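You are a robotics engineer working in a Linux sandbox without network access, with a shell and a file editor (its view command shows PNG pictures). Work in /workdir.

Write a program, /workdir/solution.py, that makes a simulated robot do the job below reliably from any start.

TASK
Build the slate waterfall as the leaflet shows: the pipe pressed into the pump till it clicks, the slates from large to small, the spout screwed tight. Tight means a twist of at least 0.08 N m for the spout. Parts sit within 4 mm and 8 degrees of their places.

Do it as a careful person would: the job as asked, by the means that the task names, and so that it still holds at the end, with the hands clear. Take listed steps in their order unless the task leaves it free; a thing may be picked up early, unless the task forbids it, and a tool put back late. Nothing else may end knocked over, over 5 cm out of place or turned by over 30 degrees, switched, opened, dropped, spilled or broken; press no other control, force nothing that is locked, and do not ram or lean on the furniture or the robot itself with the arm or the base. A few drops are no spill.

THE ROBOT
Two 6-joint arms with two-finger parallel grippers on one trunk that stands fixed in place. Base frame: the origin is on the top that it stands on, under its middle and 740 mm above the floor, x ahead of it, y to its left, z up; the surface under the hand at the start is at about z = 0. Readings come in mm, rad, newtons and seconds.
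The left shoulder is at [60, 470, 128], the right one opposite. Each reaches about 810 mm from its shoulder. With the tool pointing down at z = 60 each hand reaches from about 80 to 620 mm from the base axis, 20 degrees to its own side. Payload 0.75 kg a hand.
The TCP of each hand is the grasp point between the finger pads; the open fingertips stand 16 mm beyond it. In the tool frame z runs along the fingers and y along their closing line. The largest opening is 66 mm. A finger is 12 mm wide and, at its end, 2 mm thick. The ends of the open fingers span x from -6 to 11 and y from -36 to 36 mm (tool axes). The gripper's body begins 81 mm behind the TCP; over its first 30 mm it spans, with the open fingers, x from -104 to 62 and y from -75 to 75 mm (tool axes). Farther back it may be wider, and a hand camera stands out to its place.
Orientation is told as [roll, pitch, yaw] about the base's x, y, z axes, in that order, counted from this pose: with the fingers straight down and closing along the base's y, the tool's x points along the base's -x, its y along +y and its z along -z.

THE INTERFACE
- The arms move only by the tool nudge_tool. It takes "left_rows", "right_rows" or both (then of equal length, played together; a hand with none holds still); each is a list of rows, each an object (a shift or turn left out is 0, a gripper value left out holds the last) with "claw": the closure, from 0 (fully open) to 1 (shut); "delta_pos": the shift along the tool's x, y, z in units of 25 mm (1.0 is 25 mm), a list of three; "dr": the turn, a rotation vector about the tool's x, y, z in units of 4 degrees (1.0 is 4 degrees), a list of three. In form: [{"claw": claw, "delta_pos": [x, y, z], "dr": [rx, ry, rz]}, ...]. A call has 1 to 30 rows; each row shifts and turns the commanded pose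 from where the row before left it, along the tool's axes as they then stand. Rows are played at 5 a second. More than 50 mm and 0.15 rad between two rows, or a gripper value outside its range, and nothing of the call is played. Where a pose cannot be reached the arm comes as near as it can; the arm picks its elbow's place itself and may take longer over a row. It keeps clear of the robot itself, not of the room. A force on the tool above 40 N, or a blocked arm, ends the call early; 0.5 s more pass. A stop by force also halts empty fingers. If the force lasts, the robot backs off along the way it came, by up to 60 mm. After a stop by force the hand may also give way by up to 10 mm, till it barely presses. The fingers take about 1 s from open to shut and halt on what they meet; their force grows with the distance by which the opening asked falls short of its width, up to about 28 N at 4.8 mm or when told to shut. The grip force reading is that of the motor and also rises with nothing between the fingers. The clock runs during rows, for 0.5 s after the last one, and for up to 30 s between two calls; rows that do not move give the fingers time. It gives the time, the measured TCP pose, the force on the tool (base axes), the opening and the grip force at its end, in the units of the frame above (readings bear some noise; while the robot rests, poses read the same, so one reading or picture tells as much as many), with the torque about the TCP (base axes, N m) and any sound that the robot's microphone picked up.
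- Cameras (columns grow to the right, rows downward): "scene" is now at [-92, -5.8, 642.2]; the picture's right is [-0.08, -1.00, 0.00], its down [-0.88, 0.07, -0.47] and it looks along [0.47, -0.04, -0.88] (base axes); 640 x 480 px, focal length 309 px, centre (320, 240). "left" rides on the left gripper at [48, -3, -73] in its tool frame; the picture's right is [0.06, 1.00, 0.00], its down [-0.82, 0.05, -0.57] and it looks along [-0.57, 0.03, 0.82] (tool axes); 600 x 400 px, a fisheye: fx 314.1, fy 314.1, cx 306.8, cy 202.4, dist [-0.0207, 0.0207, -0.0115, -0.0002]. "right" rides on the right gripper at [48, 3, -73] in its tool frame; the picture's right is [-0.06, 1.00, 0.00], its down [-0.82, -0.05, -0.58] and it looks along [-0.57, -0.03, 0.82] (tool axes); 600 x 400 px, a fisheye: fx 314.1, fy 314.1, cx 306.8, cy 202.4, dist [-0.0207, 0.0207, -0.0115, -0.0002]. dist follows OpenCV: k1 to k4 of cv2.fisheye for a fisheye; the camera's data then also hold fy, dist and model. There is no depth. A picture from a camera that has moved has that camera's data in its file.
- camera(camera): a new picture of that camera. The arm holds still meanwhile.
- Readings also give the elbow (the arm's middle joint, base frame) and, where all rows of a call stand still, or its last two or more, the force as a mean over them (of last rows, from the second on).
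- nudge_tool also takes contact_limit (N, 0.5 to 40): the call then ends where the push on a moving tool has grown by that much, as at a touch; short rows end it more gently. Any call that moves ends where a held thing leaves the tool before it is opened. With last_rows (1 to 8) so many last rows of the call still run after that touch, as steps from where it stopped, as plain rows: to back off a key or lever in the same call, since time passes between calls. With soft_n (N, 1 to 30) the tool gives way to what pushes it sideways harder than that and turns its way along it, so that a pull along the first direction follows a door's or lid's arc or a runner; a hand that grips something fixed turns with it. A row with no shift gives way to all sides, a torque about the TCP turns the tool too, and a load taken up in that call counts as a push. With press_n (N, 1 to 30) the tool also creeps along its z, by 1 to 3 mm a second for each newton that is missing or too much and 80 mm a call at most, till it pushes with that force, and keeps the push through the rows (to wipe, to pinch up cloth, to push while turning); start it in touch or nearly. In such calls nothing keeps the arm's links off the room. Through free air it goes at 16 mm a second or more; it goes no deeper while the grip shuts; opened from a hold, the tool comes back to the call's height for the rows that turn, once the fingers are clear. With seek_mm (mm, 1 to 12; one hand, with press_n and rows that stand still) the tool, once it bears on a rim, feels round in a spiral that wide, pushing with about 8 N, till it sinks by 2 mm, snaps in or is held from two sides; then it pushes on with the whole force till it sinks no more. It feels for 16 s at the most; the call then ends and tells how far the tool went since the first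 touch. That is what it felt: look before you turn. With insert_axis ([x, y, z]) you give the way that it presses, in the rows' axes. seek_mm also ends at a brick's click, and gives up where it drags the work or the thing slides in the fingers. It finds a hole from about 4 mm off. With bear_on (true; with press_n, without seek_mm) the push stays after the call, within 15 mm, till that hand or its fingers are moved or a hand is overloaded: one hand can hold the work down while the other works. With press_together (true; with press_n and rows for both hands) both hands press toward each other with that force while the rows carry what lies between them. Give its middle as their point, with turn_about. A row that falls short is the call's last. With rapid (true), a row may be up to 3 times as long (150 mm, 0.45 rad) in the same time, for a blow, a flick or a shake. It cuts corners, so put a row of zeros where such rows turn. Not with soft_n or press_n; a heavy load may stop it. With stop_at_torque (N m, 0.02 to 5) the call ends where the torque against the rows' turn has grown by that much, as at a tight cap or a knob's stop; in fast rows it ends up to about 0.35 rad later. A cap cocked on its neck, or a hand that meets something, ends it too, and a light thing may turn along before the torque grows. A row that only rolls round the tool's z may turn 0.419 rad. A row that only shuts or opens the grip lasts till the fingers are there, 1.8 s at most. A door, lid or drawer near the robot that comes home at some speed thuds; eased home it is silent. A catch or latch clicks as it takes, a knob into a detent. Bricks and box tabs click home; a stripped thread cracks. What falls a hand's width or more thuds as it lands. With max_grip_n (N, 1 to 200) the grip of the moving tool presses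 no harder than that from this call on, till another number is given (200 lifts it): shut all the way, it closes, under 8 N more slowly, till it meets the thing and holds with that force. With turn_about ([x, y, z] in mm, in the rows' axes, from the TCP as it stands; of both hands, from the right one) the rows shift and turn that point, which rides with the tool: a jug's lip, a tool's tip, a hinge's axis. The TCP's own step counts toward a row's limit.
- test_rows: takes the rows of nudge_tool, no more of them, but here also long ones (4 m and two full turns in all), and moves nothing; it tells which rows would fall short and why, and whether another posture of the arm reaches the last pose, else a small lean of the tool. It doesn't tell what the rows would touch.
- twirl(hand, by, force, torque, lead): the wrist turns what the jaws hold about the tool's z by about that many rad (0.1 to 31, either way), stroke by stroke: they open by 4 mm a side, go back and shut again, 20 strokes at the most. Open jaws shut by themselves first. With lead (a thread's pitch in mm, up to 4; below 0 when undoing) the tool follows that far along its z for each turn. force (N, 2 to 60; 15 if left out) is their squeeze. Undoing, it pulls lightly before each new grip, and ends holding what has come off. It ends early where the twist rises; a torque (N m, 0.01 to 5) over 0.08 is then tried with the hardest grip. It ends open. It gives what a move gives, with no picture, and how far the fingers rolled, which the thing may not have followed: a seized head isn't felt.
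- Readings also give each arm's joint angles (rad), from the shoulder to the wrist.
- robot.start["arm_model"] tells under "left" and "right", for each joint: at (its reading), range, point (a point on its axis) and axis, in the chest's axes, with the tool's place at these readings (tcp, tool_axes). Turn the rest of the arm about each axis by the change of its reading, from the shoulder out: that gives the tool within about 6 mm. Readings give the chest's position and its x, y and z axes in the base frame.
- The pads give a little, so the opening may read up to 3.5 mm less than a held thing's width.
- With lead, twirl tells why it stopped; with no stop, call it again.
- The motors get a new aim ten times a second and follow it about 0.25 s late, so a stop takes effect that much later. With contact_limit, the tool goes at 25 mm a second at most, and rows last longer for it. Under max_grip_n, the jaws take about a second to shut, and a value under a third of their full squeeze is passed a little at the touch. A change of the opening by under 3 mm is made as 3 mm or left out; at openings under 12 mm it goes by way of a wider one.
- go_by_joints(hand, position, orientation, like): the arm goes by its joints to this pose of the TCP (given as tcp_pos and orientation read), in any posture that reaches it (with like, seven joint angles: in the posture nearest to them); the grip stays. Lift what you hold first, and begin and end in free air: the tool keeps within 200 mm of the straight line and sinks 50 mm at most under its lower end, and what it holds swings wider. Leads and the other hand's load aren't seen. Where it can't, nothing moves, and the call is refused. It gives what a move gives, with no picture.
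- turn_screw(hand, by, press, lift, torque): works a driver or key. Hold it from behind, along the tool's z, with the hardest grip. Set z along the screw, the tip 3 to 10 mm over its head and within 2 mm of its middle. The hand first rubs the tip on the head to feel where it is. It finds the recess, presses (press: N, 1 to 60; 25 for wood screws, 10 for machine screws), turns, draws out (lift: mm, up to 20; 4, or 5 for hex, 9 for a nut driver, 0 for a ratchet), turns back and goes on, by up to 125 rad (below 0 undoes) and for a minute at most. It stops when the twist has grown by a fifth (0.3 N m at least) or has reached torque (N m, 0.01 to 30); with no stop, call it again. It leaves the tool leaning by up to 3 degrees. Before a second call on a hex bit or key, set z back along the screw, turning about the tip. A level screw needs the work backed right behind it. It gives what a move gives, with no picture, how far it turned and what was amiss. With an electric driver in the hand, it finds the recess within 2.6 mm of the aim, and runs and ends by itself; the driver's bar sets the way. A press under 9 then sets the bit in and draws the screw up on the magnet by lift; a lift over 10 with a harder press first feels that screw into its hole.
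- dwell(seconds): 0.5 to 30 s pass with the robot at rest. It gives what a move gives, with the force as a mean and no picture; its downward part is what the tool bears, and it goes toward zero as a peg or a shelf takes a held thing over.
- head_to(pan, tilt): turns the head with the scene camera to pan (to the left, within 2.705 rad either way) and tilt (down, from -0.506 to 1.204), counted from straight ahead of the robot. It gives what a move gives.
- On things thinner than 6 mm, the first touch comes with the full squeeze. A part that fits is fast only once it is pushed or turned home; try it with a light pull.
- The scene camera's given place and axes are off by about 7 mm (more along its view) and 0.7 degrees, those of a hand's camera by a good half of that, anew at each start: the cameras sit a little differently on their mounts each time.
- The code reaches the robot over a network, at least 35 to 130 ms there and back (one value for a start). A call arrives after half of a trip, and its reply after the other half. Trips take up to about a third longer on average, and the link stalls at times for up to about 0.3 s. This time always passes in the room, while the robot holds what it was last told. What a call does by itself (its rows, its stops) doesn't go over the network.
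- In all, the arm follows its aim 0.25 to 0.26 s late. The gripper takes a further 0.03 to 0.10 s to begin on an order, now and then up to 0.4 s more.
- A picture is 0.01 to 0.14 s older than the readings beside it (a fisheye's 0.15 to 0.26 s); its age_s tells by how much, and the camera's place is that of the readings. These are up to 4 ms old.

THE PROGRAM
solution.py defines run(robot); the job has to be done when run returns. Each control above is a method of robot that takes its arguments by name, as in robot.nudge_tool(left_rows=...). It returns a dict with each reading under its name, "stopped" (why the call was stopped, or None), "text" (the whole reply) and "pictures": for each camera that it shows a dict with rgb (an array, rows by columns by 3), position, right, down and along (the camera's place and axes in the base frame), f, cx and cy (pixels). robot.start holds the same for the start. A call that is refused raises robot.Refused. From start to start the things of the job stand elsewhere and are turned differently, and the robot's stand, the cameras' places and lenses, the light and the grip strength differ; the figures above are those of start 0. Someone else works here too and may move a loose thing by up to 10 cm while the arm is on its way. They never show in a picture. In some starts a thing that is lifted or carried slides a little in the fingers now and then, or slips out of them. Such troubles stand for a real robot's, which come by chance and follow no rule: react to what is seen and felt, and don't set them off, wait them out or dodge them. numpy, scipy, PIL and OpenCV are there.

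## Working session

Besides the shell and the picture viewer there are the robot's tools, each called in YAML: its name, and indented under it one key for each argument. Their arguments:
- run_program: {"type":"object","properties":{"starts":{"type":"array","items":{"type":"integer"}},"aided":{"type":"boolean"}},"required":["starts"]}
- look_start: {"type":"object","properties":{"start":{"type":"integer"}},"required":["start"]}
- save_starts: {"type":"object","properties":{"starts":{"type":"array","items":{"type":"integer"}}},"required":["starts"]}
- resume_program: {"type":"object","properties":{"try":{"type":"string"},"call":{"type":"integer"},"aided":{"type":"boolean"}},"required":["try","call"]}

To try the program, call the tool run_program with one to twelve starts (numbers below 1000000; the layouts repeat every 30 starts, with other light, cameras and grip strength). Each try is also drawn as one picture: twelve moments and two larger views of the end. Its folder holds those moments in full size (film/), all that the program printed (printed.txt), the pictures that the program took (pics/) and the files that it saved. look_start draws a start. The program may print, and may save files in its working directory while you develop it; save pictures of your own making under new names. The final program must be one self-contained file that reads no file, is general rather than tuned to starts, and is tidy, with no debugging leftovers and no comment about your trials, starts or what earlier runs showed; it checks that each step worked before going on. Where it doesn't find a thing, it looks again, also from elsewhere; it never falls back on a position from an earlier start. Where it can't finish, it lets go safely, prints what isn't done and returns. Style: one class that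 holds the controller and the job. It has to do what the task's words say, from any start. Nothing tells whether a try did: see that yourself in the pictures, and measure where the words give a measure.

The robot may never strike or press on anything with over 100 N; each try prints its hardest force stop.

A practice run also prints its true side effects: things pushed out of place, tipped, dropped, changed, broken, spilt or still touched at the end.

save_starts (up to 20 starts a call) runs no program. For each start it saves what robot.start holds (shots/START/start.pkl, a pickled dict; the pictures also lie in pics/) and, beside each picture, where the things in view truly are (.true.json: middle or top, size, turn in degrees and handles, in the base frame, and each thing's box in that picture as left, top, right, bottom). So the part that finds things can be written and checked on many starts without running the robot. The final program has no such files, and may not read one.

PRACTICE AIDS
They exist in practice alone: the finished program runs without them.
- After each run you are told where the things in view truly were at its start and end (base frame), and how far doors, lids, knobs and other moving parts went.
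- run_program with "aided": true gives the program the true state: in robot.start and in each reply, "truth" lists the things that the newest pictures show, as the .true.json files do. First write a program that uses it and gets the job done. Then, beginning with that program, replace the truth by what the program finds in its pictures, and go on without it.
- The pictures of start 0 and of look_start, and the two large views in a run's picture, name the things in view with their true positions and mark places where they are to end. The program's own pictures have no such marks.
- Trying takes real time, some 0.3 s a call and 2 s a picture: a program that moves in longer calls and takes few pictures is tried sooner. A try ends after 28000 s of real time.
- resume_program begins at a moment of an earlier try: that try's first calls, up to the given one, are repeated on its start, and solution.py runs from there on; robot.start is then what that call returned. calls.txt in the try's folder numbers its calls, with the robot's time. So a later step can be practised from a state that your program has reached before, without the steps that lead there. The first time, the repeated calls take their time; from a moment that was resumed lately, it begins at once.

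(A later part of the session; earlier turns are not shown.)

```bash
cd /workdir && sed -n 960,1400p src/g_job.py
```

```text
        if not self.seated(hand, step):
            self.check_hold(hand, free=False)
        return borne and self.seated(hand, step) or step.kind == "pipe" and self.clicked

    def seated(self, hand, step):
        pose = self.held_pose(hand)
        return step.place[2, 3] - 3 < pose[2, 3] < step.rest + 2.5 and tilt_of(pose) < 0.06

    def ease_in(self, hand, step, goal):
        """Lifts the deck off the basin's rim and lowers it again, a bit aside and turned each time, till it is in."""
        heights = step.rest + np.arange(15, -7, -3)
        for count, offset in enumerate(TAP_OFFSETS[:12]):
            pose = goal @ upright(*offset[:2], -goal[2, 3], 0.004 * math.sqrt(count) * math.sin(1.7 * count))
            self.steer_held(hand, shifted(pose, (step.rest + 19) * UP))
            if count % 4 == 0:
                self.check_hold(hand)
            if self.lower(hand, lambda height: shifted(pose, height * UP), heights) and self.seated(hand, step):
                return True
        return False

    def place(self, hand, step):
        """Sets the held part in its place, upright however it lay, and lets go of it."""
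        arm, top = self.arms[hand], self.hover_height(step)
        self.regard_as(hand, step.kind)
        goal = self.best_place(hand, step, arm.held.grip)[1]
        view = self.carry(hand, shifted(goal, (top - goal[2, 3]) * UP))
        for attempt in range(3):
            if self.held_pose(hand)[2, 3] > step.entry + 45 or attempt:
                self.slide(hand, shifted(goal, (step.entry + 30 - goal[2, 3]) * UP) @ inverse(arm.held.pose))
                view = self.check_hold(hand)
            if arm.held.askew:
                raise RuntimeError(f"the {step.kind} lies askew in the fingers")
            self.check_guide(hand, view, self.part(step.guide))
            goal = nearest_stance(step.kind, self.goal(step), goal)
            if self.insert(hand, step, goal):
                self.built.append(Record(kind=step.kind, pose=goal, step=step))
                self.sort_hints()
                self.let_go(hand, self.built[-1], top)
                return
            self.rise(hand, step.entry + 30 - self.held_pose(hand)[2, 3])
            self.begin_steering(hand)
        raise RuntimeError(f"the {step.kind} doesn't go into its place")

    def put_down(self, hand, pose):
        """Sets the held part on the table, or the pipe into its stand, where it becomes a loose thing."""
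        def course(height):
            return shifted(pose, height * UP)

        held = self.arms[hand].held
        self.carry(hand, course(TRAVEL_HEIGHT))
        self.slide(hand, course(60 if held.kind == "pipe" else 30) @ inverse(held.pose))
        if held.kind != "pipe":
            self.lower(hand, course, [20, 12, 6, 2, -1, -4, -7])
        elif self.insert(hand, INTO_STAND, pose):
            self.stands = []
        else:
            raise RuntimeError("the pipe doesn't go back into its stand")
        there = self.held_pose(hand)
        if there[2, 3] > 12:
            raise RuntimeError(f"something is in the way of the {held.kind}")
        there = upright(*there[:2, 3], INTO_STAND.rest if held.kind == "pipe" else 0, yaw_of(there))
        self.hints.append(Record(kind=held.kind.removeprefix("leaning "), pose=there, score=2.0))
        self.sort_hints()
        self.let_go(hand, self.hints[-1], TRAVEL_HEIGHT)

    def set_aside(self, hand):
        """Frees a hand of what it holds."""
        held = self.arms[hand].held
        if held.kind == "pipe" and self.stands:
            return self.put_down(hand, self.stands[0].pose)
        options = [self.best_pick(hand, there, held.grip)
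                   for spot in self.free_spots(held, [held.kind]) for there in spot]
        cost, pose = min(options, key=lambda option: option[0] + self.random.uniform(), default=(math.inf, None))
        if cost == math.inf:
            raise RuntimeError(f"there is no room to put the {held.kind} down")
        self.put_down(hand, pose)

    # ------------------------------------------------------------ the pipe's click and the spout's thread

    def press_home(self, pipe):
        """Takes the pipe by its stud, so that the fingertips bear on its shoulder, and pushes, harder each time,
        till it clicks."""
        top = pipe.pose[2, 3] + 60
        plan = self.plan_regrip(pipe, "stud", top)
        hand, arm = plan.hand, self.arms[plan.hand]
        self.approach(pipe, plan, top)
        self.shut(hand, plan.grip, "pipe")
        start = self.tool(hand)
        for force in PUSHES:
            rest = self.joints_for(hand, shifted(start, (self.tool(hand) - start)[2, 3] * UP))
            if not self.clicked and rest is not None:
                give = force * thrust(hand, rest, PAD)
                firm = rest + lead(hand, rest, way_of(give)) + give
                self.play(hand, [*np.linspace(arm.aim, firm, 6)[1:], firm, firm])
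        self.play(hand, list(np.linspace(arm.aim, arm.q + lead(hand, arm.q), 4)[1:]))
        self.set_opening(hand, plan.grip.width + 16)
        self.rise(hand, 60)

    def plan_stroke(self, hand, axis):
        """The cost and the tool poses, a step apart, of a stroke that turns the spout in, with the fingers
        as upright as the arm's reach allows while its elbow stays bent."""
        outward = math.atan2(*(axis - SHOULDER[hand][:2])[::-1])
        boxes, balls = self.obstacles(*self.built), hand_balls(41)
        for bend, lean, steps in itertools.product((0.75, 0.55, 0.35), STROKE_LEANS, (30, 24, 18, 15, 12)):
            height = PIPE_SHOULDER + 4.3 + 5 * math.cos(lean) + 6 * math.sin(lean)
            poses = [make_pose((*axis, height), tool_axes(outward - k * STROKE_STEP, lean))
                     @ upright(-5 * math.sin(lean), 0, -11) for k in range(-steps, steps + 1)]
            path = [self.joints_for(hand, shifted(pose, rise * UP)) for pose in poses[::STRIDE] for rise in (0, 8)]
            if all(q is not None and q[2] > bend for q in path) and self.clearance(hand, path, boxes, balls).min() > 8:
                return 10 * (lean + 1 - bend), poses
        return math.inf, None

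    def swing(self, hand, poses, first, last):
        """Takes the open fingers round the spout from one of these poses to another, a little raised."""
        indices = np.linspace(first, last, abs(last - first) // STRIDE + 2).round().astype(int)
        self.sweep(hand, [self.joints_for(hand, shifted(poses[index], 5 * UP)) for index in indices], 1.2)

    def stroke(self, hand, poses, grip=None, friction=0.0):
        """Goes through the poses with open fingers, or with the spout in the grip till it resists; the steps are
        short where it may. Gives the twist at each step, and the index of the last pose."""
        held_up = -math.inf if grip else math.inf
        for rise in (2, 0, 0, 0):
            if abs(self.steer(hand, shifted(poses[0], rise * UP), PAD, held_up)[2]) < 1.3 and not rise:
                break
        if grip:
            self.shut(hand, grip, "spout")
        twists, index = [], 0
        while index < len(poses) - 1:
            wary = grip and (index < STRIDE or max(twists[-2:]) > 0.06)
            index = min(index + (1 if wary else STRIDE), len(poses) - 1)
            miss = self.steer(hand, poses[index], PAD, held_up)
            twists.append(self.arms[hand].twist - friction)
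            if grip and (resists(twists) or norm(miss[:2]) > 2.2):
                break
        if grip:
            self.set_opening(hand, grip.width + 16)
        return twists, index

    def tighten(self, spout):
        """Screws the spout down stroke by stroke. The wrist's own friction is felt first, with open fingers.
        The spout is tight when a fresh grip meets the full twist at once."""
        top = spout.pose[2, 3] + 52
        costs = {hand: self.plan_stroke(hand, self.basin.pose[:2, 3])[0] for hand in HANDS}
        plan = self.plan_regrip(spout, "spout", top, place=lambda hand, grip: (costs[hand], None))
        hand, grip = plan.hand, plan.grip
        entry = self.approach(spout, plan, top) @ grip.pose
        aside = spout.pose[:2, 3] - self.basin.pose[:2, 3]
        poses = self.plan_stroke(hand, self.basin.pose[:2, 3] + aside / max(1, norm(aside)))[1]
        if poses is None:
            raise RuntimeError("the spout is too far away to be turned")
        middle = len(poses) // 2
        self.slide(hand, shifted(poses[middle], 5 * UP), 0.4)
        self.swing(hand, poses, middle, 0)
        twists, index = self.stroke(hand, poses)
        friction = np.median(twists)
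        for _ in range(math.ceil(MOST_TURN / STROKE_STEP / index)):
            self.swing(hand, poses, index, 0)
            self.rezero(hand)
            twists, index = self.stroke(hand, poses, grip, friction)
            if index <= 2 * STRIDE and max(twists) > 0.12:
                self.tight = True
                break
        self.swing(hand, poses, index, middle)
        self.slide(hand, shifted(entry, 5 * UP), 0.4)
        self.rise(hand, 50)
        self.part("pipe").pose = self.goal(self.part("pipe").step)

    @staticmethod
    def is_down(spout):
        return spout.pose[2, 3] < spout.step.place[2, 3] + 1.5

    def leans(self, spout):
        """Whether the spout stands too far aside to stay so or, while it is up, for the strokes to draw it in."""
        return spout.seen and apart(spout, self.basin) > (3 if self.is_down(spout) else 5.5)

    def straighten(self, spout):
        """Sets a leaning pipe upright: takes the spout where it is and brings it over the basin's middle.
        A spout that is down is turned back a little on the way, which frees the pump in its seat."""
        top = spout.pose[2, 3] + 52
        plan = self.plan_regrip(spout, "spout", top)
        start = self.approach(spout, plan, top)
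        way, push = (self.basin.pose - start)[:3, 3] * (1, 1, 0), np.zeros(3)
        self.shut(plan.hand, plan.grip, "spout")
        for count in range(1, 9):
            yaw = min(count, STRIDE) * STROKE_STEP * (1 if self.is_down(spout) else -1)
            pose = shifted(start, min((count - 1) / 5, 1) * way + push) @ upright(0, 0, 0, yaw)
            lag = -push - self.steer(plan.hand, pose @ plan.grip.pose, PAD, -math.inf)
            push = np.clip(push + 0.5 * lag * (1, 1, 0), -4, 4)
        self.steer(plan.hand, self.tool(plan.hand), PAD, -math.inf)
        self.set_opening(plan.hand, plan.grip.width + 16)
        self.rise(plan.hand, 50)
        self.tight = False
        self.part("pipe").pose = self.goal(self.part("pipe").step)

    def fasten(self, spout):
        """Screws the spout tight, with the pipe upright, and sees that it has come down on its seat."""
        for _ in range(2):
            if self.leans(spout):
                self.straighten(spout)
                self.review(spout)
        if not self.tight:
            self.tighten(spout)
        fault = self.review(spout)
        self.tight &= self.is_down(spout)
        if not self.tight or self.leans(spout):
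            raise RuntimeError(f"the spout {fault or 'is loose, or leans'}")
        return fault

    def turn_back(self, slate):
        """Takes the top slate, which lies loose under the spout, by its sides and turns it to its place."""
        top = slate.pose[2, 3] + 60
        plan = self.plan_regrip(slate, slate.kind, top)
        goal = nearest_stance(slate.kind, self.goal(slate.step), plan.start)
        error = wrap(yaw_of(plan.start) - yaw_of(goal))
        start = yaw_of(self.approach(slate, plan, top)) - yaw_of(goal)
        self.shut(plan.hand, plan.grip, slate.kind)
        for yaw in np.linspace(start, start - error, 5)[1:]:
            self.steer(plan.hand, goal @ upright(0, 0, 0, yaw) @ plan.grip.pose, PAD, -math.inf)
        self.open_round(plan.hand, self.tool(plan.hand), plan.grip, slate)
        self.rise(plan.hand, 60)

    # ------------------------------------------------------------ the steps

    def fetch(self, step):
        """Takes the step's part in a hand that can place it, by way of a spot on the table if need be."""
        for _ in range(5):
            thing = self.find(step.kind)
            plan = self.plan_direct(thing, step)
            direct = plan is not None and plan.cost < 7
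            if not direct:
                relay = self.plan_relay(thing, step)
                direct = plan is not None and (relay is None or plan.cost < relay.cost + 2)
                plan = plan if direct else relay
            plan = plan or step.kind in SLATES and self.plan_drag(thing)
            if not plan:
                raise RuntimeError(f"no hand can take the {step.kind} to its place")
            if direct and self.sighted_by != plan.hand:
                self.inspect(plan.hand)
            if thing.views[0].hand != plan.hand and not self.confirm(plan.hand, thing):
                continue
            plan.start = nearest_stance(thing.kind, thing.pose, plan.start)
            if not plan.grip.width:
                self.drag(thing, plan)
                continue
            self.pick(thing, plan)
            if direct:
                return plan.hand
            self.regard_as(plan.hand, plan.kind)
            self.put_down(plan.hand, plan.end)
        raise RuntimeError(f"the {step.kind} can't be brought to a hand")

    def review(self, thing):
        """Inspects a part at the top of the work, twice if need be. Tells what is amiss with it, or None."""
        for _ in range(2):
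            self.inspect(self.sighted_by or self.nearer_hand(self.basin.pose[:3, 3]))
            miss = inverse(nearest_stance(thing.kind, self.goal(thing.step), thing.pose)) @ thing.pose
            proud = thing.step.rest - thing.step.place[2, 3] if thing.kind == "spout" and not self.tight else 0
            turned = abs(yaw_of(miss)) > 0.085 and not SHAPES[thing.kind].round
            aside = norm(miss[:2, 3]) > (6 if thing.step.guide == "pipe" and not self.tight else 3.5) + 2 * proud
            if thing.seen and not aside and not turned and miss[2, 3] < proud + 3:
                return None
        return "sits off its place" if thing.seen else "isn't seen in its place"

    def landed(self, step):
        """Whether a part that has left the fingers over its place has come down there."""
        point, self.lost_at = self.lost_at, None
        if point is None or norm(point[:2] - self.goal(step)[:2, 3]) > 15:
            return False
        thing = Record(kind=step.kind, pose=self.goal(step), step=step, support=0)
        self.built.append(thing)
        try:
            self.inspect(self.sighted_by or self.nearer_hand(point))
        finally:
            if thing.support < 0.6:
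                self.built.pop()
        self.sort_hints()
        return self.built[-1] is thing

    def complete(self, step):
        """Does what is left to do of a step."""
        if self.built[-1].step is not step and not self.landed(step):
            self.place(self.fetch(step), step)
        thing = self.built[-1]
        fault = self.review(thing)
        if fault and thing.seen and step.kind not in ("pipe", "spout"):
            top = self.hover_height(step)
            plan = self.plan_regrip(thing, step.kind, max(top, thing.pose[2, 3] + 52),
                                    place=lambda hand, grip: self.best_place(hand, step, grip))
            self.pick(thing, plan, top)
            self.place(plan.hand, step)
            fault = self.review(self.built[-1])
        if step.kind == "pipe" and not self.clicked:
            self.press_home(thing)
            if not self.clicked:
                raise RuntimeError("the pipe hasn't clicked")
            fault = self.review(thing)
        if step.kind == "spout":
            fault = self.fasten(thing)
        if fault:
            self.remarks.append(f"the {step.kind} {fault}")

    def align(self, slate):
        """Sees whether the tightening has turned the top slate, and turns it back if so."""
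        fault = self.review(slate)
        if fault and slate.seen:
            self.turn_back(slate)
            fault = self.review(slate)
        if fault:
            raise RuntimeError(f"the {slate.kind} {fault}")

    def retreat(self, hand):
        """Draws a hand up till it is in free air; toward its shoulder too, where it can't go straight up."""
        arm = self.arms[hand]
        for _ in range(9):
            if self.clearance(hand, arm.q, self.screens() + GUARDS, self.balls(hand), CLUTTER_HEIGHT)[0] < 12:
                q = self.joints_for(hand, shifted(self.tool(hand), 30 * UP))
                self.sweep(hand, [arm.q - (0, 0.06, 0, 0, 0, 0) if q is None else q], 0.7)
        arm.aim = arm.q
        self.rezero(hand)

    def recover(self):
        """Brings the hands up into free air and frees them. A part that has left the fingers is looked for
        below them, where it may also lie on its side."""
        self.refuted, dropped = [], {}
        for hand, arm in self.arms.items():
            if arm.held and arm.opening < arm.held.width - 5:
                dropped[standing(arm.held.kind)] = self.lost_at = self.held_pose(hand)[:3, 3] * (1, 1, 0)
                arm.held = None
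            if not arm.parked:
                if arm.held is None:
                    self.set_opening(hand, arm.opening + 12)
                self.retreat(hand)
        if self.basin_lost:
            self.survey()
        for hand, arm in self.arms.items():
            if arm.held:
                self.set_aside(hand)
                self.sighted_by = None
        for kind, point in dropped.items():
            region = np.clip(point[:2] + [[-250], [250]], *TABLE)
            self.regions.update({fallen: region for fallen in FALLEN if standing(fallen) == kind})
            self.scan(point, kind)

    def persist(self, action, *arguments):
        """Does something, and after trouble tries again, a few times."""
        self.setbacks = []
        for attempt in range(ATTEMPTS):
            try:
                if attempt:
                    self.recover()
                return action(*arguments)
            except Exception:
                self.setbacks.append(self.plan)
                if attempt == ATTEMPTS - 1:
                    raise

    def begin(self):
        """Measures the basin, and the pipe, which stands in the way of whatever is taken near it."""
        if self.basin_lost:
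            self.survey()
        self.inspect(self.nearer_hand(self.basin.pose[:3, 3]))
        self.find("pipe")

    def give_up(self, hand):
        """Lowers what can't be put down properly till it touches something, and lets go of it there."""
        arm, start = self.arms[hand], self.held_pose(hand)
            self.begin_steering(hand)
            self.lower(hand, lambda height: shifted(start, (height - start[2, 3]) * UP),
                       np.arange(start[2, 3], -10, -4))
        arm.held = None
        self.set_opening(hand, arm.opening + 16)
        self.retreat(hand)

    def withdraw(self):
        """Frees the hands and takes them to their rests."""
        self.basin_lost = False
            self.recover()
        for hand in HANDS:
            if self.arms[hand].held:
                self.give_up(hand)
            self.park(hand)

    def build(self):
        """Does the leaflet's steps in their order, takes the hands clear and tells what isn't done."""
        left = list(STEPS)
        try:
            self.persist(self.begin)
            while left:
                self.persist(self.complete, left[0])
                left.pop(0)
            self.persist(self.align, self.part(SLATES[-1]))
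        except Exception as trouble:
            self.remarks += [str(trouble), *(f"not done: {step.kind}" for step in left)]
        try:
            self.persist(self.withdraw)
        except Exception as trouble:
            self.remarks.append(f"the hands aren't clear: {trouble}")
        print("\n".join(self.remarks) or "The waterfall is built.")


def run(robot):
    Builder(robot).build()
```

```bash
cd /workdir && cat /tmp/m.py; ls runs/083_start357/pics | grep png | tr '\n' ' '; echo; awk 'NR>=378' runs/083_start357/calls.txt | awk '{printf "%s:%s:%s ", $1,$2,substr($4,1,5)}'
```

```text
import cv2,sys,numpy as np
run=sys.argv[1]
ims=[]
for n in sys.argv[2:]:
    im=cv2.imread(f'/workdir/runs/{run}/pics/{n}.png')
    im=cv2.resize(im,(600,int(im.shape[0]*600/im.shape[1])))
    c=np.zeros((450,600,3),np.uint8); c[:im.shape[0]]=im[:450]
    cv2.putText(c,n,(4,14),0,.5,(0,255,255)); ims.append(c)
while len(ims)%3: ims.append(ims[0]*0)
cv2.imwrite('/workdir/view/a.png',np.vstack([np.hstack(ims[i:i+3]) for i in range(0,len(ims),3)]))
000_left.png 000_right.png 000_scene.png 007_scene.png 010_scene.png 013_scene.png 017_right.png 021_right.png 025_right.png 029_right.png 033_right.png 038_right.png 043_right.png 048_right.png 052_right.png 056_right.png 060_right.png 068_left.png 072_left.png 076_left.png 079_left.png 083_left.png 088_left.png 091_left.png 095_left.png 098_left.png 102_left.png 105_left.png 109_left.png 112_left.png 116_left.png 119_left.png 123_left.png 129_left.png 135_left.png 139_left.png 142_left.png 145_left.png 151_left.png 165_left.png 169_left.png 173_left.png 192_left.png 195_left.png 198_left.png 220_left.png 234_left.png 240_left.png 243_left.png 265_left.png 268_left.png 271_left.png 275_left.png 280_left.png 294_left.png 299_left.png 302_left.png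 316_left.png 321_left.png 333_left.png 338_left.png 351_left.png 360_left.png 374_left.png 381_left.png 395_left.png 403_left.png 417_left.png 426_left.png 441_left.png 450_left.png 469_left.png 477_left.png 497_left.png 505_left.png 525_left.png 
378:531.4:nudge 379:533.2:nudge 380:535.0:nudge 381:535.8:go_by 382:537.4:nudge 383:538.1:go_by 384:539.2:dwell 385:539.3:camer 386:541.2:nudge 387:542.0:nudge 388:542.8:nudge 389:543.5:nudge 390:544.3:nudge 391:545.1:nudge 392:545.9:nudge 393:546.7:nudge 394:547.5:nudge 395:548.3:nudge 396:549.1:nudge 397:549.9:nudge 398:550.7:nudge 399:551.8:dwell 400:551.9:camer 401:553.8:nudge 402:555.6:nudge 403:557.4:nudge 404:558.2:go_by 405:559.8:nudge 406:560.5:go_by 407:561.6:dwell 408:561.7:camer 409:563.6:nudge 410:564.4:nudge 411:565.2:nudge 412:566.0:nudge 413:566.8:nudge 414:567.6:nudge 415:568.4:nudge 416:569.1:nudge 417:570.0:nudge 418:570.8:nudge 419:571.6:nudge 420:572.4:nudge 421:573.2:nudge 422:574.0:nudge 423:574.8:nudge 424:575.5:nudge 425:576.3:nudge 426:577.4:dwell 427:577.5:camer 428:579.4:nudge 429:581.2:nudge 430:583.0:nudge 431:583.9:go_by 432:585.5:nudge 433:586.3:go_by 434:587.4:dwell 435:587.5:camer 436:589.7:nudge 437:590.5:nudge 438:591.3:nudge 439:592.0:nudge 440:592.8:nudge 441:593.6:nudge 442:594.4:nudge 443:595.2:nudge 444:596.0:nudge 445:596.8:nudge 446:597.5:nudge 447:598.3:nudge 448:599.1:nudge 449:599.9:nudge 450:600.7:nudge 451:601.6:nudge 452:602.4:nudge 453:603.5:dwell 454:603.5:camer 455:605.5:nudge 456:607.3:nudge 457:609.1:nudge 458:609.9:go_by 459:611.5:nudge 460:612.3:go_by 461:613.4:dwell 462:613.4:camer 463:616.9:nudge 464:617.6:nudge 465:618.4:nudge 466:619.2:nudge 467:620.0:nudge 468:620.8:nudge 469:621.6:nudge 470:622.4:nudge 471:623.1:nudge 472:624.0:nudge 473:624.8:nudge 474:625.5:nudge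 475:626.3:nudge 476:627.1:nudge 477:627.9:nudge 478:628.7:nudge 479:629.5:nudge 480:630.6:dwell 481:630.7:camer 482:631.5:go_by 483:632.3:nudge 484:633.7:nudge 485:635.5:nudge 486:637.3:nudge 487:638.1:go_by 488:644.8:nudge 489:647.5:nudge 
```

```bash
cd /workdir && python3 /tmp/m.py 083_start357 234_left 240_left 243_left 265_left 268_left 271_left 275_left 280_left 294_left && cp view/a.png view/b.png && python3 /tmp/m.py 083_start357 299_left 302_left 316_left 321_left 333_left 338_left 351_left 360_left 374_left; cat dev/hook.py | head -120; cat mkexp
```

```text
# ======== development hook (not part of the solution)
import pickle, traceback, time, functools
np.set_printoptions(precision=1, suppress=True, linewidth=200)
LOG = Record(steps=[], fits=[], views=[], job=None, t=0, truth={}, depth=0, pics=0, calls=0, images={})
def pp(P): return "(%.1f %.1f %.1f y%.1f t%.1f)" % (*P[:3, 3], math.degrees(yaw_of(P)), math.degrees(tilt_of(P)))
class Abort(BaseException): pass
LINES = []
def say(*a): LINES.append(" ".join(map(str, ("%4.0f" % LOG.t, *a))))
class Spy:
    def __init__(s, r): s.r = r; s.start = r.start; s.Refused = r.Refused
    def __getattr__(s, n):
        def f(**k):
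            LOG.calls += 1
            try: r = getattr(s.r, n)(**k)
            except s.r.Refused as e: say("REFUSED", n, e); raise
            LOG.t = r.get("time_s", LOG.t)
            if n == "camera": LOG.pics += 1; LOG.last = r["pictures"][k["camera"]]; LOG.truth = r.get("truth", [])
            extra = [l for l in r["text"].splitlines() if l and not l.startswith(("time_s", "left_", "right_", "chest", "head pan", "Picture", "picture", "left joints", "right joints", "stopped in"))]
            if n == "test_rows": LOG.tests = getattr(LOG, "tests", 0) + 1; LOG.calls -= 0
            elif r.get("stopped") or "press_n" in k or any(w in r["text"] for w in ("heard", "short")): say("REPLY", n, r.get("stopped"), extra)
            return r
        return f
_mv = make_view
def make_view(p):
    v = _mv(p); v.index = LOG.pics; LOG.images[v.index] = cv2.imencode('.jpg', np.asarray(p['rgb']), [1, 97, cv2.IMWRITE_JPEG_SAMPLING_FACTOR, cv2.IMWRITE_JPEG_SAMPLING_FACTOR_444])[1]; return v
_fit = fit
NAMES = {id(s): k for k, s in SHAPES.items()}
def fit(views, shape, pose, *a, **k):
    r = _fit(views, shape, pose, *a, **k)
    import sys
    who = sys._getframe(1).f_code.co_name
    if who in ("<genexpr>", "best_fit", "locate"):
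        fr = sys._getframe(1)
        while fr.f_code.co_name in ("<genexpr>", "best_fit", "locate", "<listcomp>"): fr = fr.f_back
        who = fr.f_code.co_name
    if who not in ("detect", "stand_support") and (who != "sight_basin" or r.support > 0.75):
        LOG.fits.append(dict(who=who, kind=NAMES.get(id(shape), "?"), t=LOG.t, pose=r.pose, start=pose, support=r.support, seen=r.seen, tools={h: LOG.job.tool(h) for h in HANDS}, args=(a, k),
                             views=[(v.index, v.hand, v.pose.copy(), v.lens, m.uv.astype(np.float32), m.agree.astype(np.float16), np.packbits(v.free > 0.5)) for v, m in zip(views, r.matches)]))
        r.n = len(LOG.fits) - 1
        if who in ("check_guide",) or who in VERBOSE:
            d = inverse(pose) @ r.pose
            say("fit#%d" % (len(LOG.fits) - 1), who, NAMES.get(id(shape)), "sup %.2f seen %.2f n%d" % (r.support, r.seen, len(r.matches[-1].agree)), "moved", d[:3, 3], np.degrees(to_rotvec(d[:3, :3])),
                *(["rel", pp(inverse(LOG.job.basin.pose) @ r.pose)] if who == "measure" else []))
    return r
VERBOSE = ()
def trace(name, before=None, after=None):
    f = getattr(Builder, name)
    def g(self, *a, **k):
        LOG.job = self
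        if before: say(name, before(self, *a, **k))
        LOG.depth += 1
        try: r = f(self, *a, **k)
        except RuntimeError as e:
            if not getattr(e, "told", 0): e.told = 1; say("TROUBLE in", name, e)
            raise
        except Exception as e:
            if not getattr(e, "told", 0): e.told = 1; say("TROUBLE CRASH in", name, traceback.format_exc()[-900:]); print("CRASH", traceback.format_exc()[-500:])
            raise
        finally: LOG.depth -= 1
        if after: say(name, "->", after(self, r, *a, **k))
        return r
    setattr(Builder, name, g)
def tr(thing):
    T = [t for t in LOG.truth if norm(thing.pose[:2, 3] - t["centre"][:2]) < 20]
    return "".join(" true %s %s y%.0f" % (t["name"], t["centre"], t["yaw"]) for t in T[:1])
def flush_later(s, r, *a): return flush(s, None)
def plan_text(s, p, *a, **k): return p and "%s lean %d w %d cost %.1f from %s to %s" % (p.hand, p.grip.lean, p.grip.width, p.cost, pp(p.start), p.end is not None and pp(p.end))
trace("survey", None, lambda s, r: "leaflets " + str([l.pose[:2, 3] for l in s.leaflets]) + " " + " ".join("%s(%.0f,%.0f)%.2f" % (t.kind.split()[0], *t.pose[:2, 3], t.score) for t in s.loose))
trace("confirm", None, lambda s, r, h, t: "%s %s %s %s %.2f #%d" % (r, h, t.kind, pp(t.pose), t.score, len(LOG.fits) - 1) + tr(t))
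trace("inspect", None, lambda s, r, h: h + " basin " + pp(s.basin.pose) + tr(s.basin))
def checkpoint(s, name):
    d = {k: v for k, v in s.__dict__.items() if k not in ("robot", "overviews")}
    class P(pickle.Pickler):
        def persistent_id(_, o):
            if isinstance(o, Record) and hasattr(o, "tones"): return "view"
            if isinstance(o, Record) and hasattr(o, "entry"): return "step%d" % [id(x) for x in STEPS].index(id(o))
    with open("ck_%s_%d.pkl" % (name, LOG.calls), "wb") as f: P(f).dump(d)
def restore(robot, blob):
    import io, base64, zlib
    class U(pickle.Unpickler):
        def persistent_load(_, p): return None if p == "view" else STEPS[int(p[4:])]
    s = Builder.__new__(Builder); s.__dict__.update(U(io.BytesIO(zlib.decompress(base64.b64decode(blob)))).load()); s.robot = robot; s.overviews = []; s.__dict__.setdefault("lost_at", None); s.__dict__.setdefault("regions", dict.fromkeys(KIT, TABLE)); LOG.job = s
    return s
_comp = Builder.complete
def complete(s, st):
    if LOG.t > TMAX: raise Abort("too long")
    if not s.setbacks: checkpoint(s, "%02d" % [id(x) for x in STEPS].index(id(st)))
    say("install ======== " + st.kind); return _comp(s, st)
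Builder.complete = complete
TMAX = 4500
_tight = Builder.tighten
def tighten(s, t):
    checkpoint(s, "tight"); return _tight(s, t)
Builder.tighten = tighten
_rec = Builder.recover
def recover(s):
    LOG.rec = getattr(LOG, "rec", 0) + (LOG.depth > 0 or bool(s.setbacks))
    if LOG.rec > MAXREC: raise Abort("too many recoveries")
    return _rec(s)
MAXREC = 8
Builder.recover = recover
trace("plan_direct", None, None) ; trace("plan_relay", None, plan_text)
trace("pick", lambda s, t, p, *a: t.kind + " " + plan_text(s, p), lambda s, r, t, p, *a: "width %.1f" % s.arms[p.hand].opening)
trace("measure", None, lambda s, r, v, t: "%s seen %s #%d sup %.2f rel %s" % (t.kind, t.seen, LOG.best.n, LOG.best.support, pp(inverse(s.basin.pose) @ t.pose)))
trace("straighten", None, lambda s, r, t: r); trace("fasten"); trace("landed", None, lambda s, r, st: r); trace("resolve", None, lambda s, r, t, k: "%s %s #%d" % (r, t.kind, len(LOG.fits))); trace("withdraw"); trace("align"); trace("give_up", lambda s, h: h); trace("drag", lambda s, t, p: t.kind + " " + plan_text(s, p), flush_later); trace("complete"); trace("begin"); trace("plan_regrip", None, plan_text); trace("review", None, lambda s, r, t: r and "FAULT " + r); trace("turn_back", lambda s, t: pp(t.pose), flush_later); trace("tighten", None, lambda s, r, t: s.tight)
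trace("press_home", None, lambda s, r, h: s.clicked); trace("put_down", lambda s, h, p: pp(p)); trace("place", lambda s, h, st: h); trace("recover", lambda s: ""); trace("fetch")
_steer = Builder.steer
STEPLOG = []
def steer(s, h, pose, point=(0, 0, 0), *aa, **k):
    a = s.arms[h]; rec = dict(t=LOG.t, hand=h, aim0=a.aim.copy(), q0=a.q.copy(), wanted=s.joints_for(h, pose), held=a.held and a.held.kind, trim=a.trim.copy())
    r = _steer(s, h, pose, point, *aa, **k); rec.update(aim=a.aim.copy(), q=a.q.copy(), miss=r, force=a.force); LOG.steps.append(rec); STEPLOG.append("%.0f:%.1f,%.1f,%.1f|%.0f" % (apply(pose, point)[2], *r, s.arms[h].force[2])); return r
Builder.steer = steer
def flush(s, r, *a, **k):
    t = " ".join(STEPLOG if len(STEPLOG) < 14 else STEPLOG[2:9] + [".."] + STEPLOG[-5:]); STEPLOG.clear(); return ("CONTACT " if r else "") + t
trace("lower", None, flush); trace("ease_in", None, lambda s, r, h, *a: str(r) + pp(s.held_pose(h)))
trace("stroke", None, lambda s, r, *a: STEPLOG.clear() or " ".join("%.0f" % (100 * x) for x in r[0]) + " @%d" % r[1])
def _enter_text(s, r, *a):
    t = "%s after %d steps: " % (r, len(STEPLOG)) + " ".join(STEPLOG[-14:]); STEPLOG.clear(); return t
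#!/bin/bash
# mkexp checkpoint.pkl exp.py
cd /workdir; cat src/[a-z]_*.py dev/hook.py > solution.py
python3 -c "import sys,zlib,base64; print('BLOB=%r' % base64.b64encode(zlib.compress(open('$1','rb').read())).decode())" >> solution.py
cat dev/$2 >> solution.py; python3 -c "import solution"; echo $1
```

View /workdir/view/b.png

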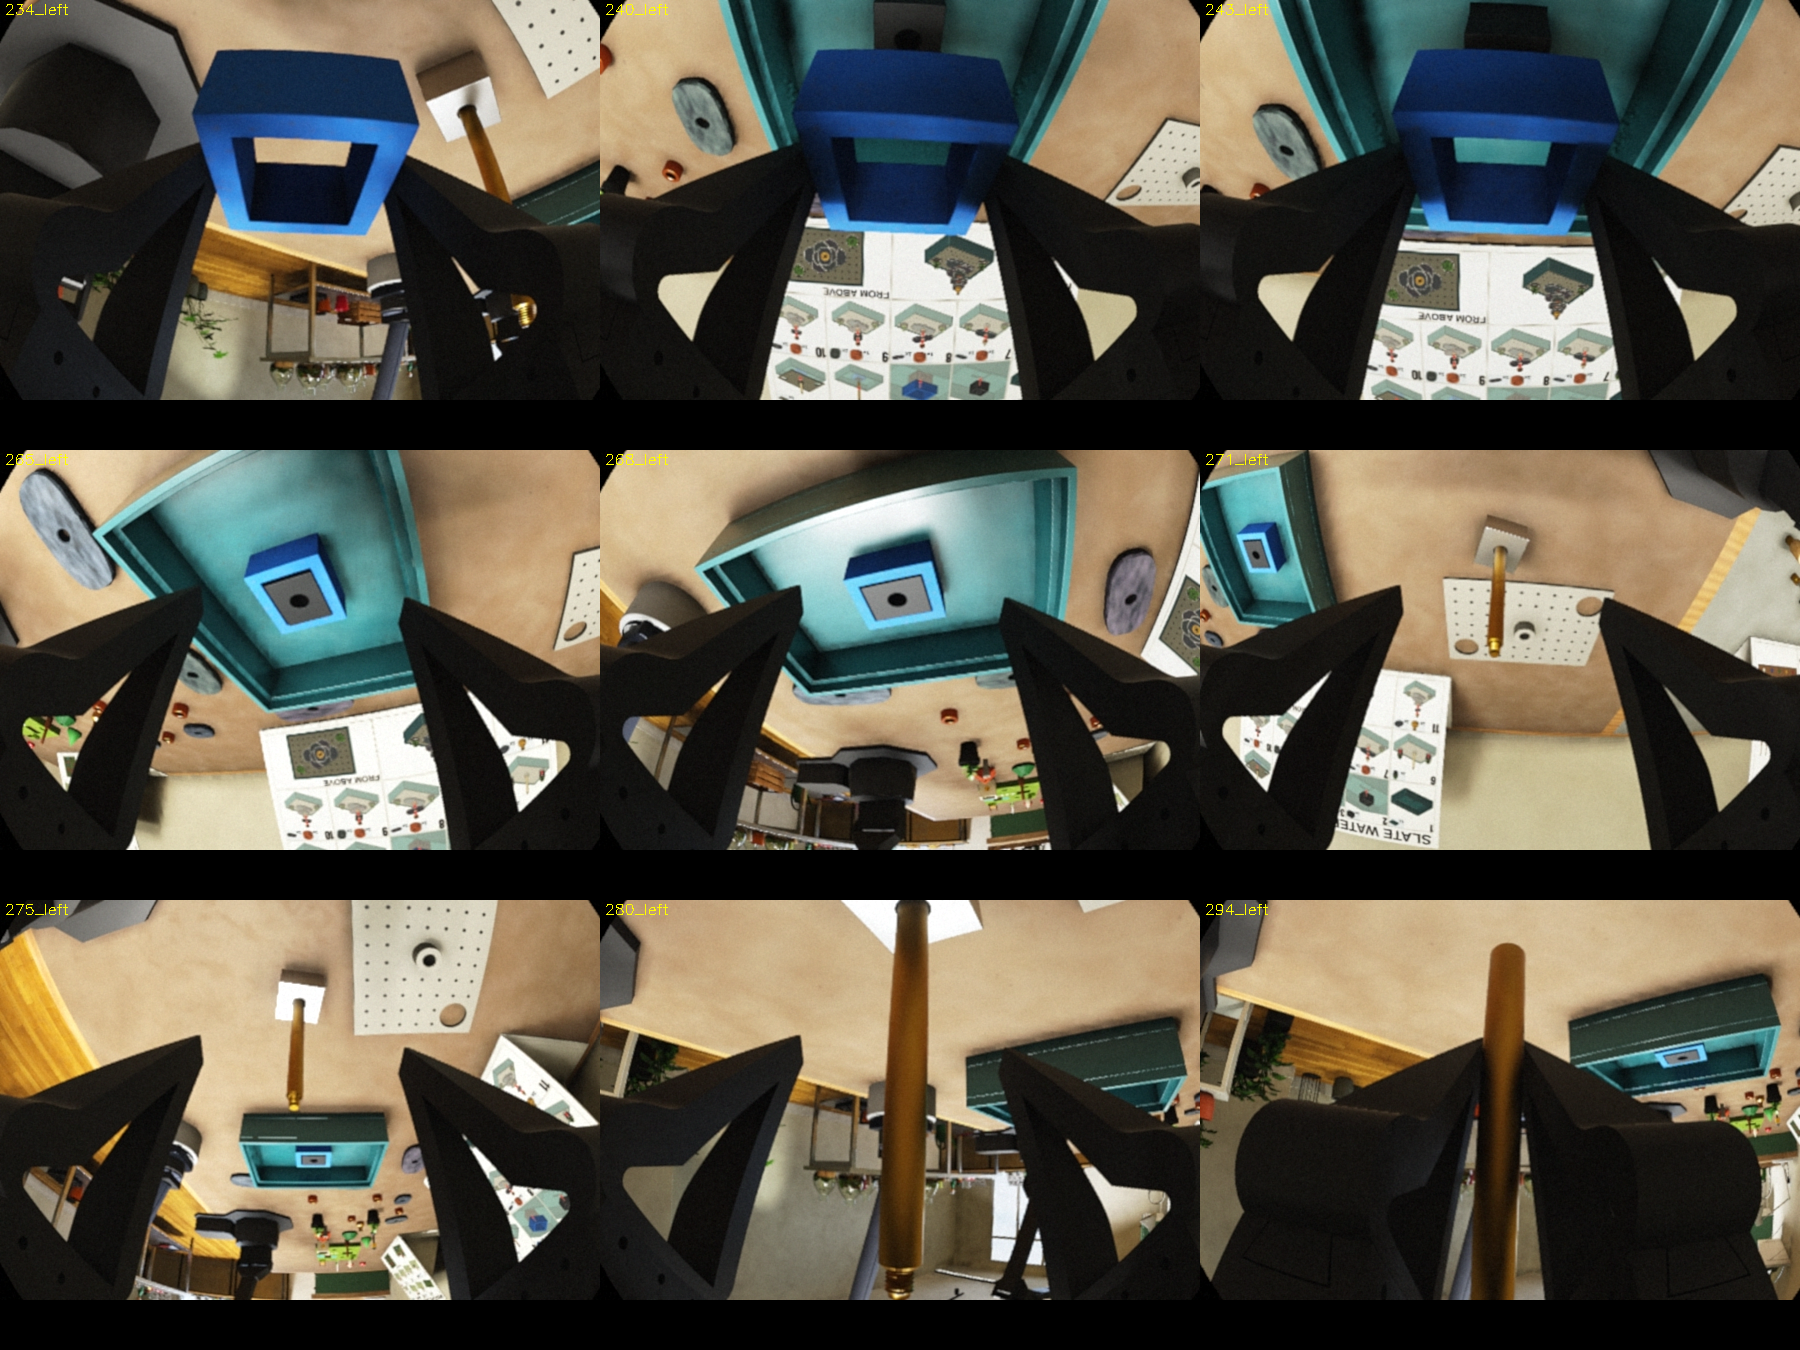

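View /workdir/view/a.png

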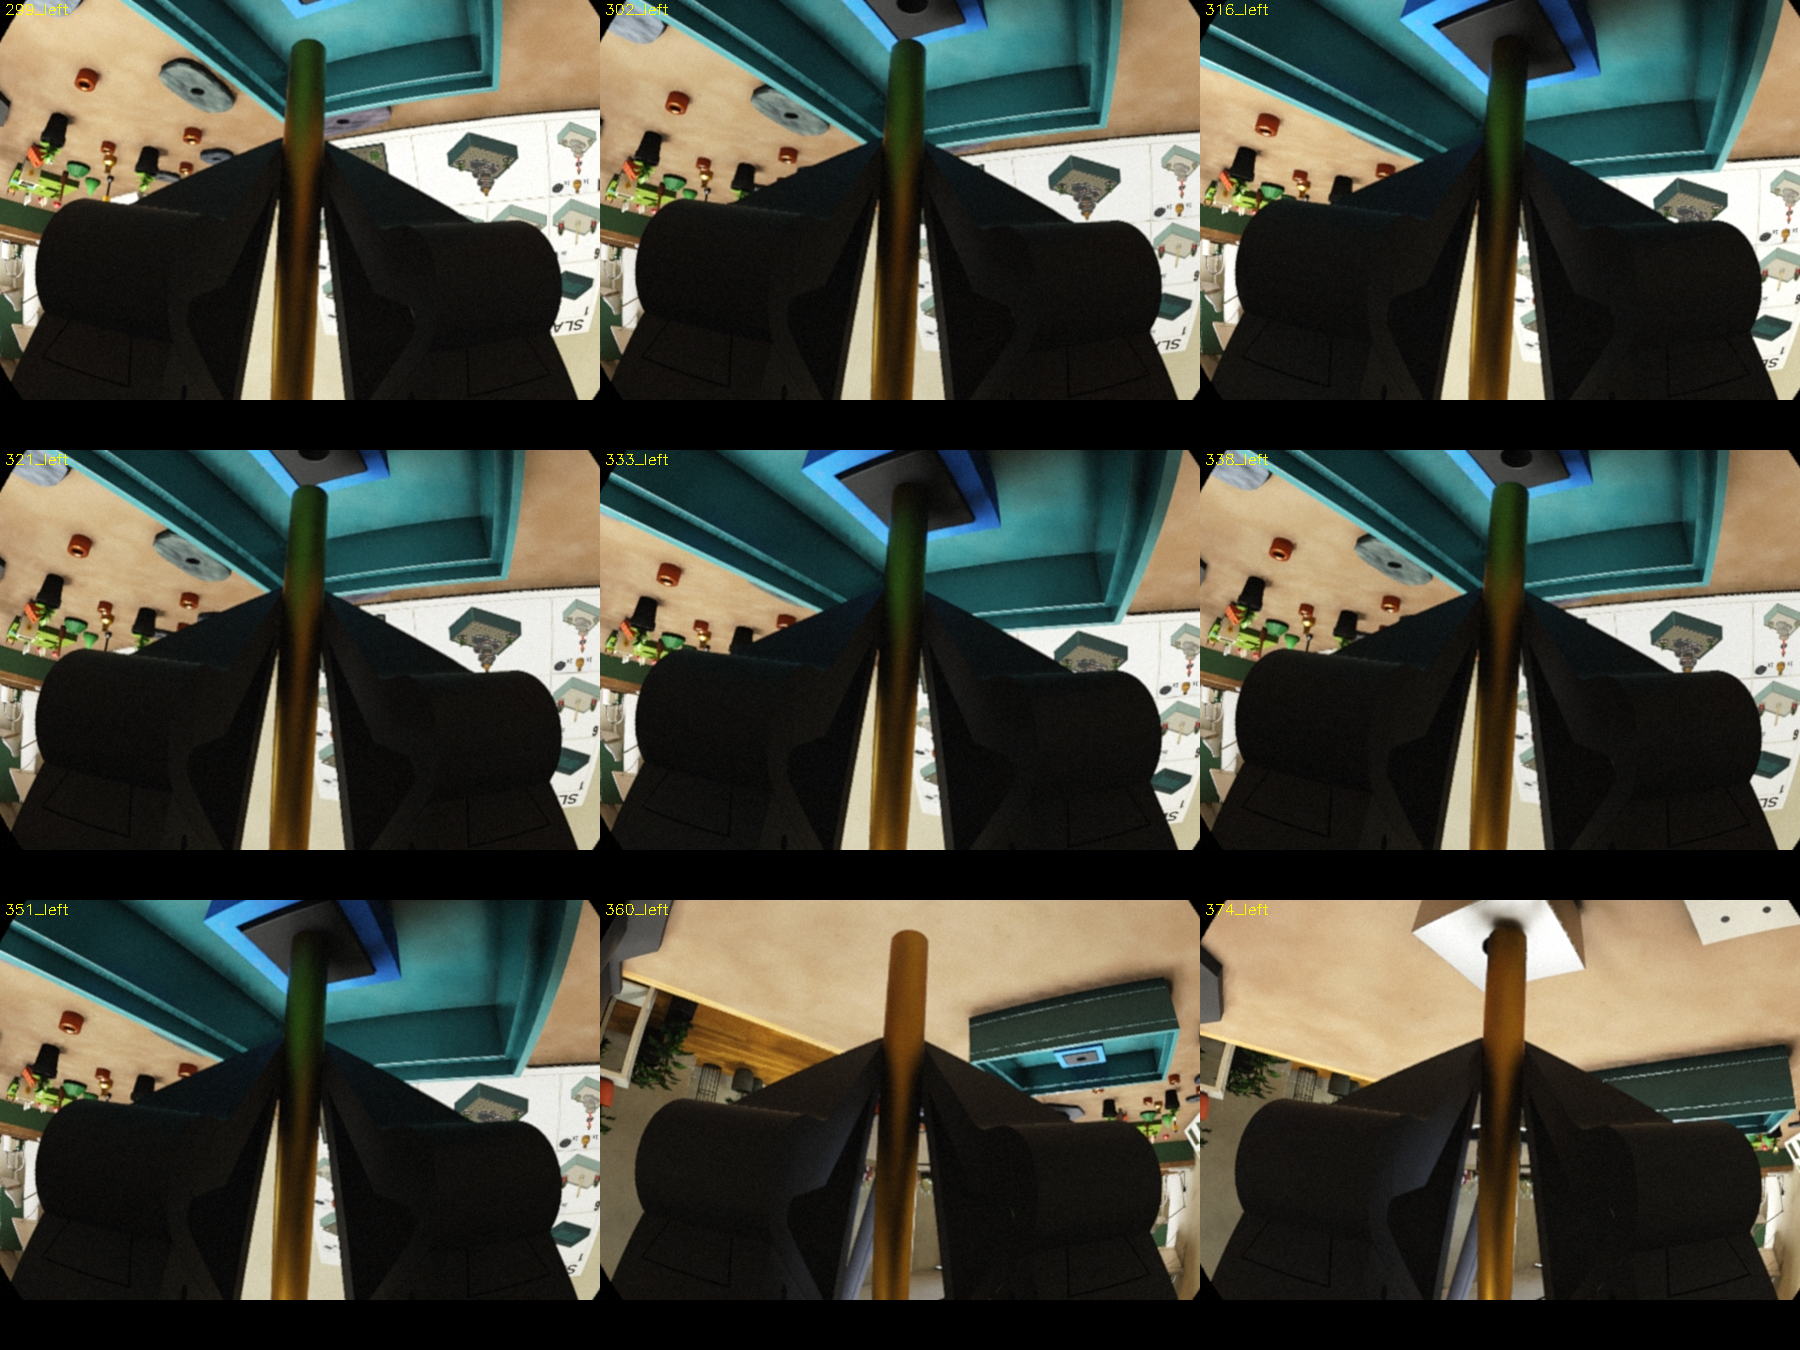

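```bash
cd /workdir && cp solution.py final_083.py && ./build.sh && sed -n 120,200p dev/hook.py; grep -n "pipe" src/c_parts.py src/f_space.py src/b_edges.py src/d_find.py | head -60
```

```text
    t = "%s after %d steps: " % (r, len(STEPLOG)) + " ".join(STEPLOG[-14:]); STEPLOG.clear(); return t
trace("enter", None, _enter_text)
trace("insert", None, lambda s, r, h, st, g: "%s rel %s" % (r, pp(inverse(g) @ s.held_pose(h))))
def _hold_text(s, r, h, *a, **k):
    d = inverse(LOG.before) @ s.arms[h].held.pose
    return ("ASKEW " if s.arms[h].held.askew else "") + "#%d sup %.2f moved %s %s at %s w%.1f" % (len(LOG.fits) - 1, s.arms[h].held.support or 0, d[:3, 3], np.degrees(to_rotvec(d[:3, :3])), pp(s.held_pose(h)), s.arms[h].opening)
_ch = Builder.check_hold
def check_hold(s, h, *a, **k):
    LOG.before = s.arms[h].held.pose; return _ch(s, h, *a, **k)
Builder.check_hold = check_hold
trace("check_hold", None, _hold_text)
_bf = Builder.best_fit
def best_fit(s, *a):
    LOG.prev = getattr(LOG, "best", None); LOG.best = _bf(s, *a); return LOG.best
Builder.best_fit = best_fit
_tf, _pm = tell_face, pump_markings
def tell_face(views, pose, screens):
    global pump_markings
    ev = []; n = len(LOG.fits)
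    def pump_markings(v, p): ev.append(_pm(v, p)); return ev[-1]
    r = _tf(views, pose, screens); pump_markings = _pm; m = len(views); Fs = LOG.fits[n:]
    sc = sorted(((sum(Fs[i + j]["support"] + 1.5 * ev[i + j] for j in range(m)), i) for i in range(0, len(ev), m)), reverse=True)
    say("face", r[0], m, "views", " ".join("%s/%.0f#%d:%.2f" % (Fs[i]["kind"][:3], math.degrees(yaw_of(Fs[i]["pose"])), n + i, v) for v, i in sc[:5]))
    return r
_sc = Builder.sight_closely
def sight_closely(s, v, t):
    p = t.pose
    try: _sc(s, v, t)
    finally:
        d = inverse(p) @ t.pose
        say("closely", t.kind, "joint #%d %.2f alone #%d %.2f" % (LOG.prev.n, LOG.prev.matches[-1].agree.mean(), LOG.best.n, LOG.best.support), "ALONE" if t.pose is LOG.best.pose else "", "moved", d[:3, 3], np.degrees(to_rotvec(d[:3, :3])))
Builder.sight_closely = sight_closely
_sf = Builder.sight_foot
def sight_foot(s, h, e):
    p = s.arms[h].held.pose; _sf(s, h, e); d = inverse(p) @ s.arms[h].held.pose
    say("foot", flush(s, None), "excess %.1f #%d %.2f" % (e, LOG.best.n, LOG.best.support), "moved", d[:3, 3], np.degrees(to_rotvec(d[:3, :3])))
Builder.sight_foot = sight_foot
_so = Builder.set_opening
def set_opening(s, h, w, **k):
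    if STEPLOG: say("steps", flush(s, None))
    return _so(s, h, w, **k)
Builder.set_opening = set_opening
_adjust = adjust
def adjust(S, c):
    r = _adjust(S, c); LOG.rms = r; return r
_cal = Builder.calibrate
def calibrate(s, h):
    had = bool(s.arms[h].sightings); _cal(s, h)
    if not had: say("calibrated", h, np.round(LOG.rms, 2).tolist(), np.degrees(s.arms[h].calibration[:6]), s.arms[h].calibration[6:9])
Builder.calibrate = calibrate
_run = run
def run(robot):
    t0 = time.process_time()
    try: _run(Spy(robot))
    except (Exception, Abort) as e: print(repr(e) if isinstance(e, (RuntimeError, Abort)) else traceback.format_exc()[-700:])
    pickle.dump((LOG.fits, LOG.images), open("fits.pkl", "wb")); pickle.dump(LOG.steps, open("steps.pkl", "wb")); open("log.txt", "w").write("\n".join(LINES) + "\n"); print("rec", getattr(LOG, "rec", 0), "tests", getattr(LOG, "tests", 0), "END t=%.0f cpu=%.0f pics=%d mem=%d" % (LOG.t, time.process_time() - t0, LOG.pics, __import__("resource").getrusage(0).ru_maxrss // 1000))
src/c_parts.py:45:def make_pipe(lowest, middle, foot=(), rough=0.0):
src/c_parts.py:46:    """The pipe as it shows above the height `lowest`."""
src/c_parts.py:91:    "pipe": make_pipe(30, 12),
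src/c_parts.py:92:    "held pipe": make_pipe(3, 43, [loop(circle(11.7), 2, -1)] * 2, rough=0.5),
src/c_parts.py:93:    "built pipe": make_pipe(18, 0),
src/c_parts.py:110:FALLEN = {"fallen pipe": make_fallen(SHAPES["held pipe"], 6, patch=frame_points(140, 7, 6)),
src/c_parts.py:121:KIT = {"pump": 1, "jacket": 1, "pipe": 1, "deck": 1, "cup": 2, "spacer": 4, "spout": 1,
src/c_parts.py:135:         make_step("pipe", PIPE_FOOT, 40, "pump", proud=1.2), make_step("deck", 46, PIPE_SHOULDER, "pipe"),
src/c_parts.py:138:             make_step(SLATES[rank], 67 + 24 * rank, PIPE_SHOULDER, "pipe", yaw=yaw),
src/c_parts.py:139:             make_step("spacer", 77 + 24 * rank, PIPE_SHOULDER, "pipe"))),
src/c_parts.py:140:         make_step(SLATES[4], 163, PIPE_SHOULDER, "pipe", yaw=90), make_step("spout", 175, PIPE_TOP, "pipe", proud=5)]
src/c_parts.py:141:INTO_STAND = make_step("pipe", 5, 30, "stand")
src/c_parts.py:152:         "pipe": make_hold(31, 12, [(0, 12)], leans=(41,)),
src/f_space.py:68:    stand = [make_post(*pose[:2, 3], 62, 30)] if kind == "stand" or kind == "pipe" and in_stand else []
src/d_find.py:46:    shape, base = SHAPES[kind], upright(0, 0, 5 if kind == "pipe" else 0)
src/d_find.py:69:    Of the pipe, the stand is looked for first, and then the lean that the pipe has in it."""
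src/d_find.py:71:    if kind == "pipe":
```

run_program:
  starts: [357]
  aided: true

```text
start 357: the program ran to its end; ended at 1756 s after 1469 calls; force stops 0; side effects: none; picture: runs/084_start357/film.png
truly, at the start (base frame, mm): waterfall basin middle [247.0, -31.0, 28.0], turned -3.0 degrees; cordless pump middle [421.0, 80.0, 17.0], turned 89.0 degrees; filter jacket middle [219.0, 371.0, 13.0], turned -143.0 degrees; basin deck middle [377.0, 305.0, 11.0], turned -88.0 degrees; largest slate middle [120.0, -180.0, 5.0], turned -10.0 degrees; spacer middle [467.0, -400.0, 7.0], turned 117.0 degrees; large slate middle [444.0, -108.0, 5.0], turned -84.0 degrees; spacer middle [233.0, -280.0, 7.0], turned 16.0 degrees; middle slate middle [323.0, -201.0, 5.0], turned 172.0 degrees; spacer middle [390.0, -290.0, 7.0], turned 171.0 degrees; small slate middle [475.0, -485.0, 5.0], turned -151.0 degrees; spacer middle [336.0, -440.0, 7.0], turned -174.0 degrees; smallest slate middle [461.0, -317.0, 5.0], turned 79.0 degrees; plant cup middle [240.0, -413.0, 33.0], turned -154.0 degrees; plant cup middle [391.0, -398.0, 33.0], turned -137.0 degrees; riser pipe middle [247.0, 262.0, 84.0], turned -103.0 degrees
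truly, at the end (base frame, mm): waterfall basin middle [247.0, -31.0, 28.0], turned -3.0 degrees; basin deck middle [248.0, -31.0, 57.0], turned -3.0 degrees; largest slate middle [248.0, -31.0, 72.0], turned -3.0 degrees; large slate middle [248.0, -30.0, 96.0], turned -122.0 degrees; spacer middle [248.0, -31.0, 156.0], turned 42.0 degrees; middle slate middle [248.0, -31.0, 120.0], turned -63.0 degrees; small slate middle [248.0, -31.0, 144.0], turned -164.0 degrees; spacer middle [248.0, -31.0, 132.0], turned 152.0 degrees; smallest slate middle [248.0, -31.0, 168.0], turned 88.0 degrees; plant cup middle [166.0, -73.0, 56.0], turned -14.0 degrees; plant cup middle [328.0, 11.0, 56.0], turned 29.0 degrees; riser pipe middle [247.0, -31.0, 105.0], turned -4.0 degrees; spout middle [248.0, -31.0, 189.0], turned -79.0 degrees; wiper head middle [55.0, 635.0, 23.0], turned -90.0 degrees; rake head middle [105.0, 695.0, 22.0], turned -90.0 degrees; brush head middle [5.0, 695.0, 20.0], turned -90.0 degrees
The waterfall is built.
rec 1 tests 176 END t=1756 cpu=57 pics=149 mem=353
```

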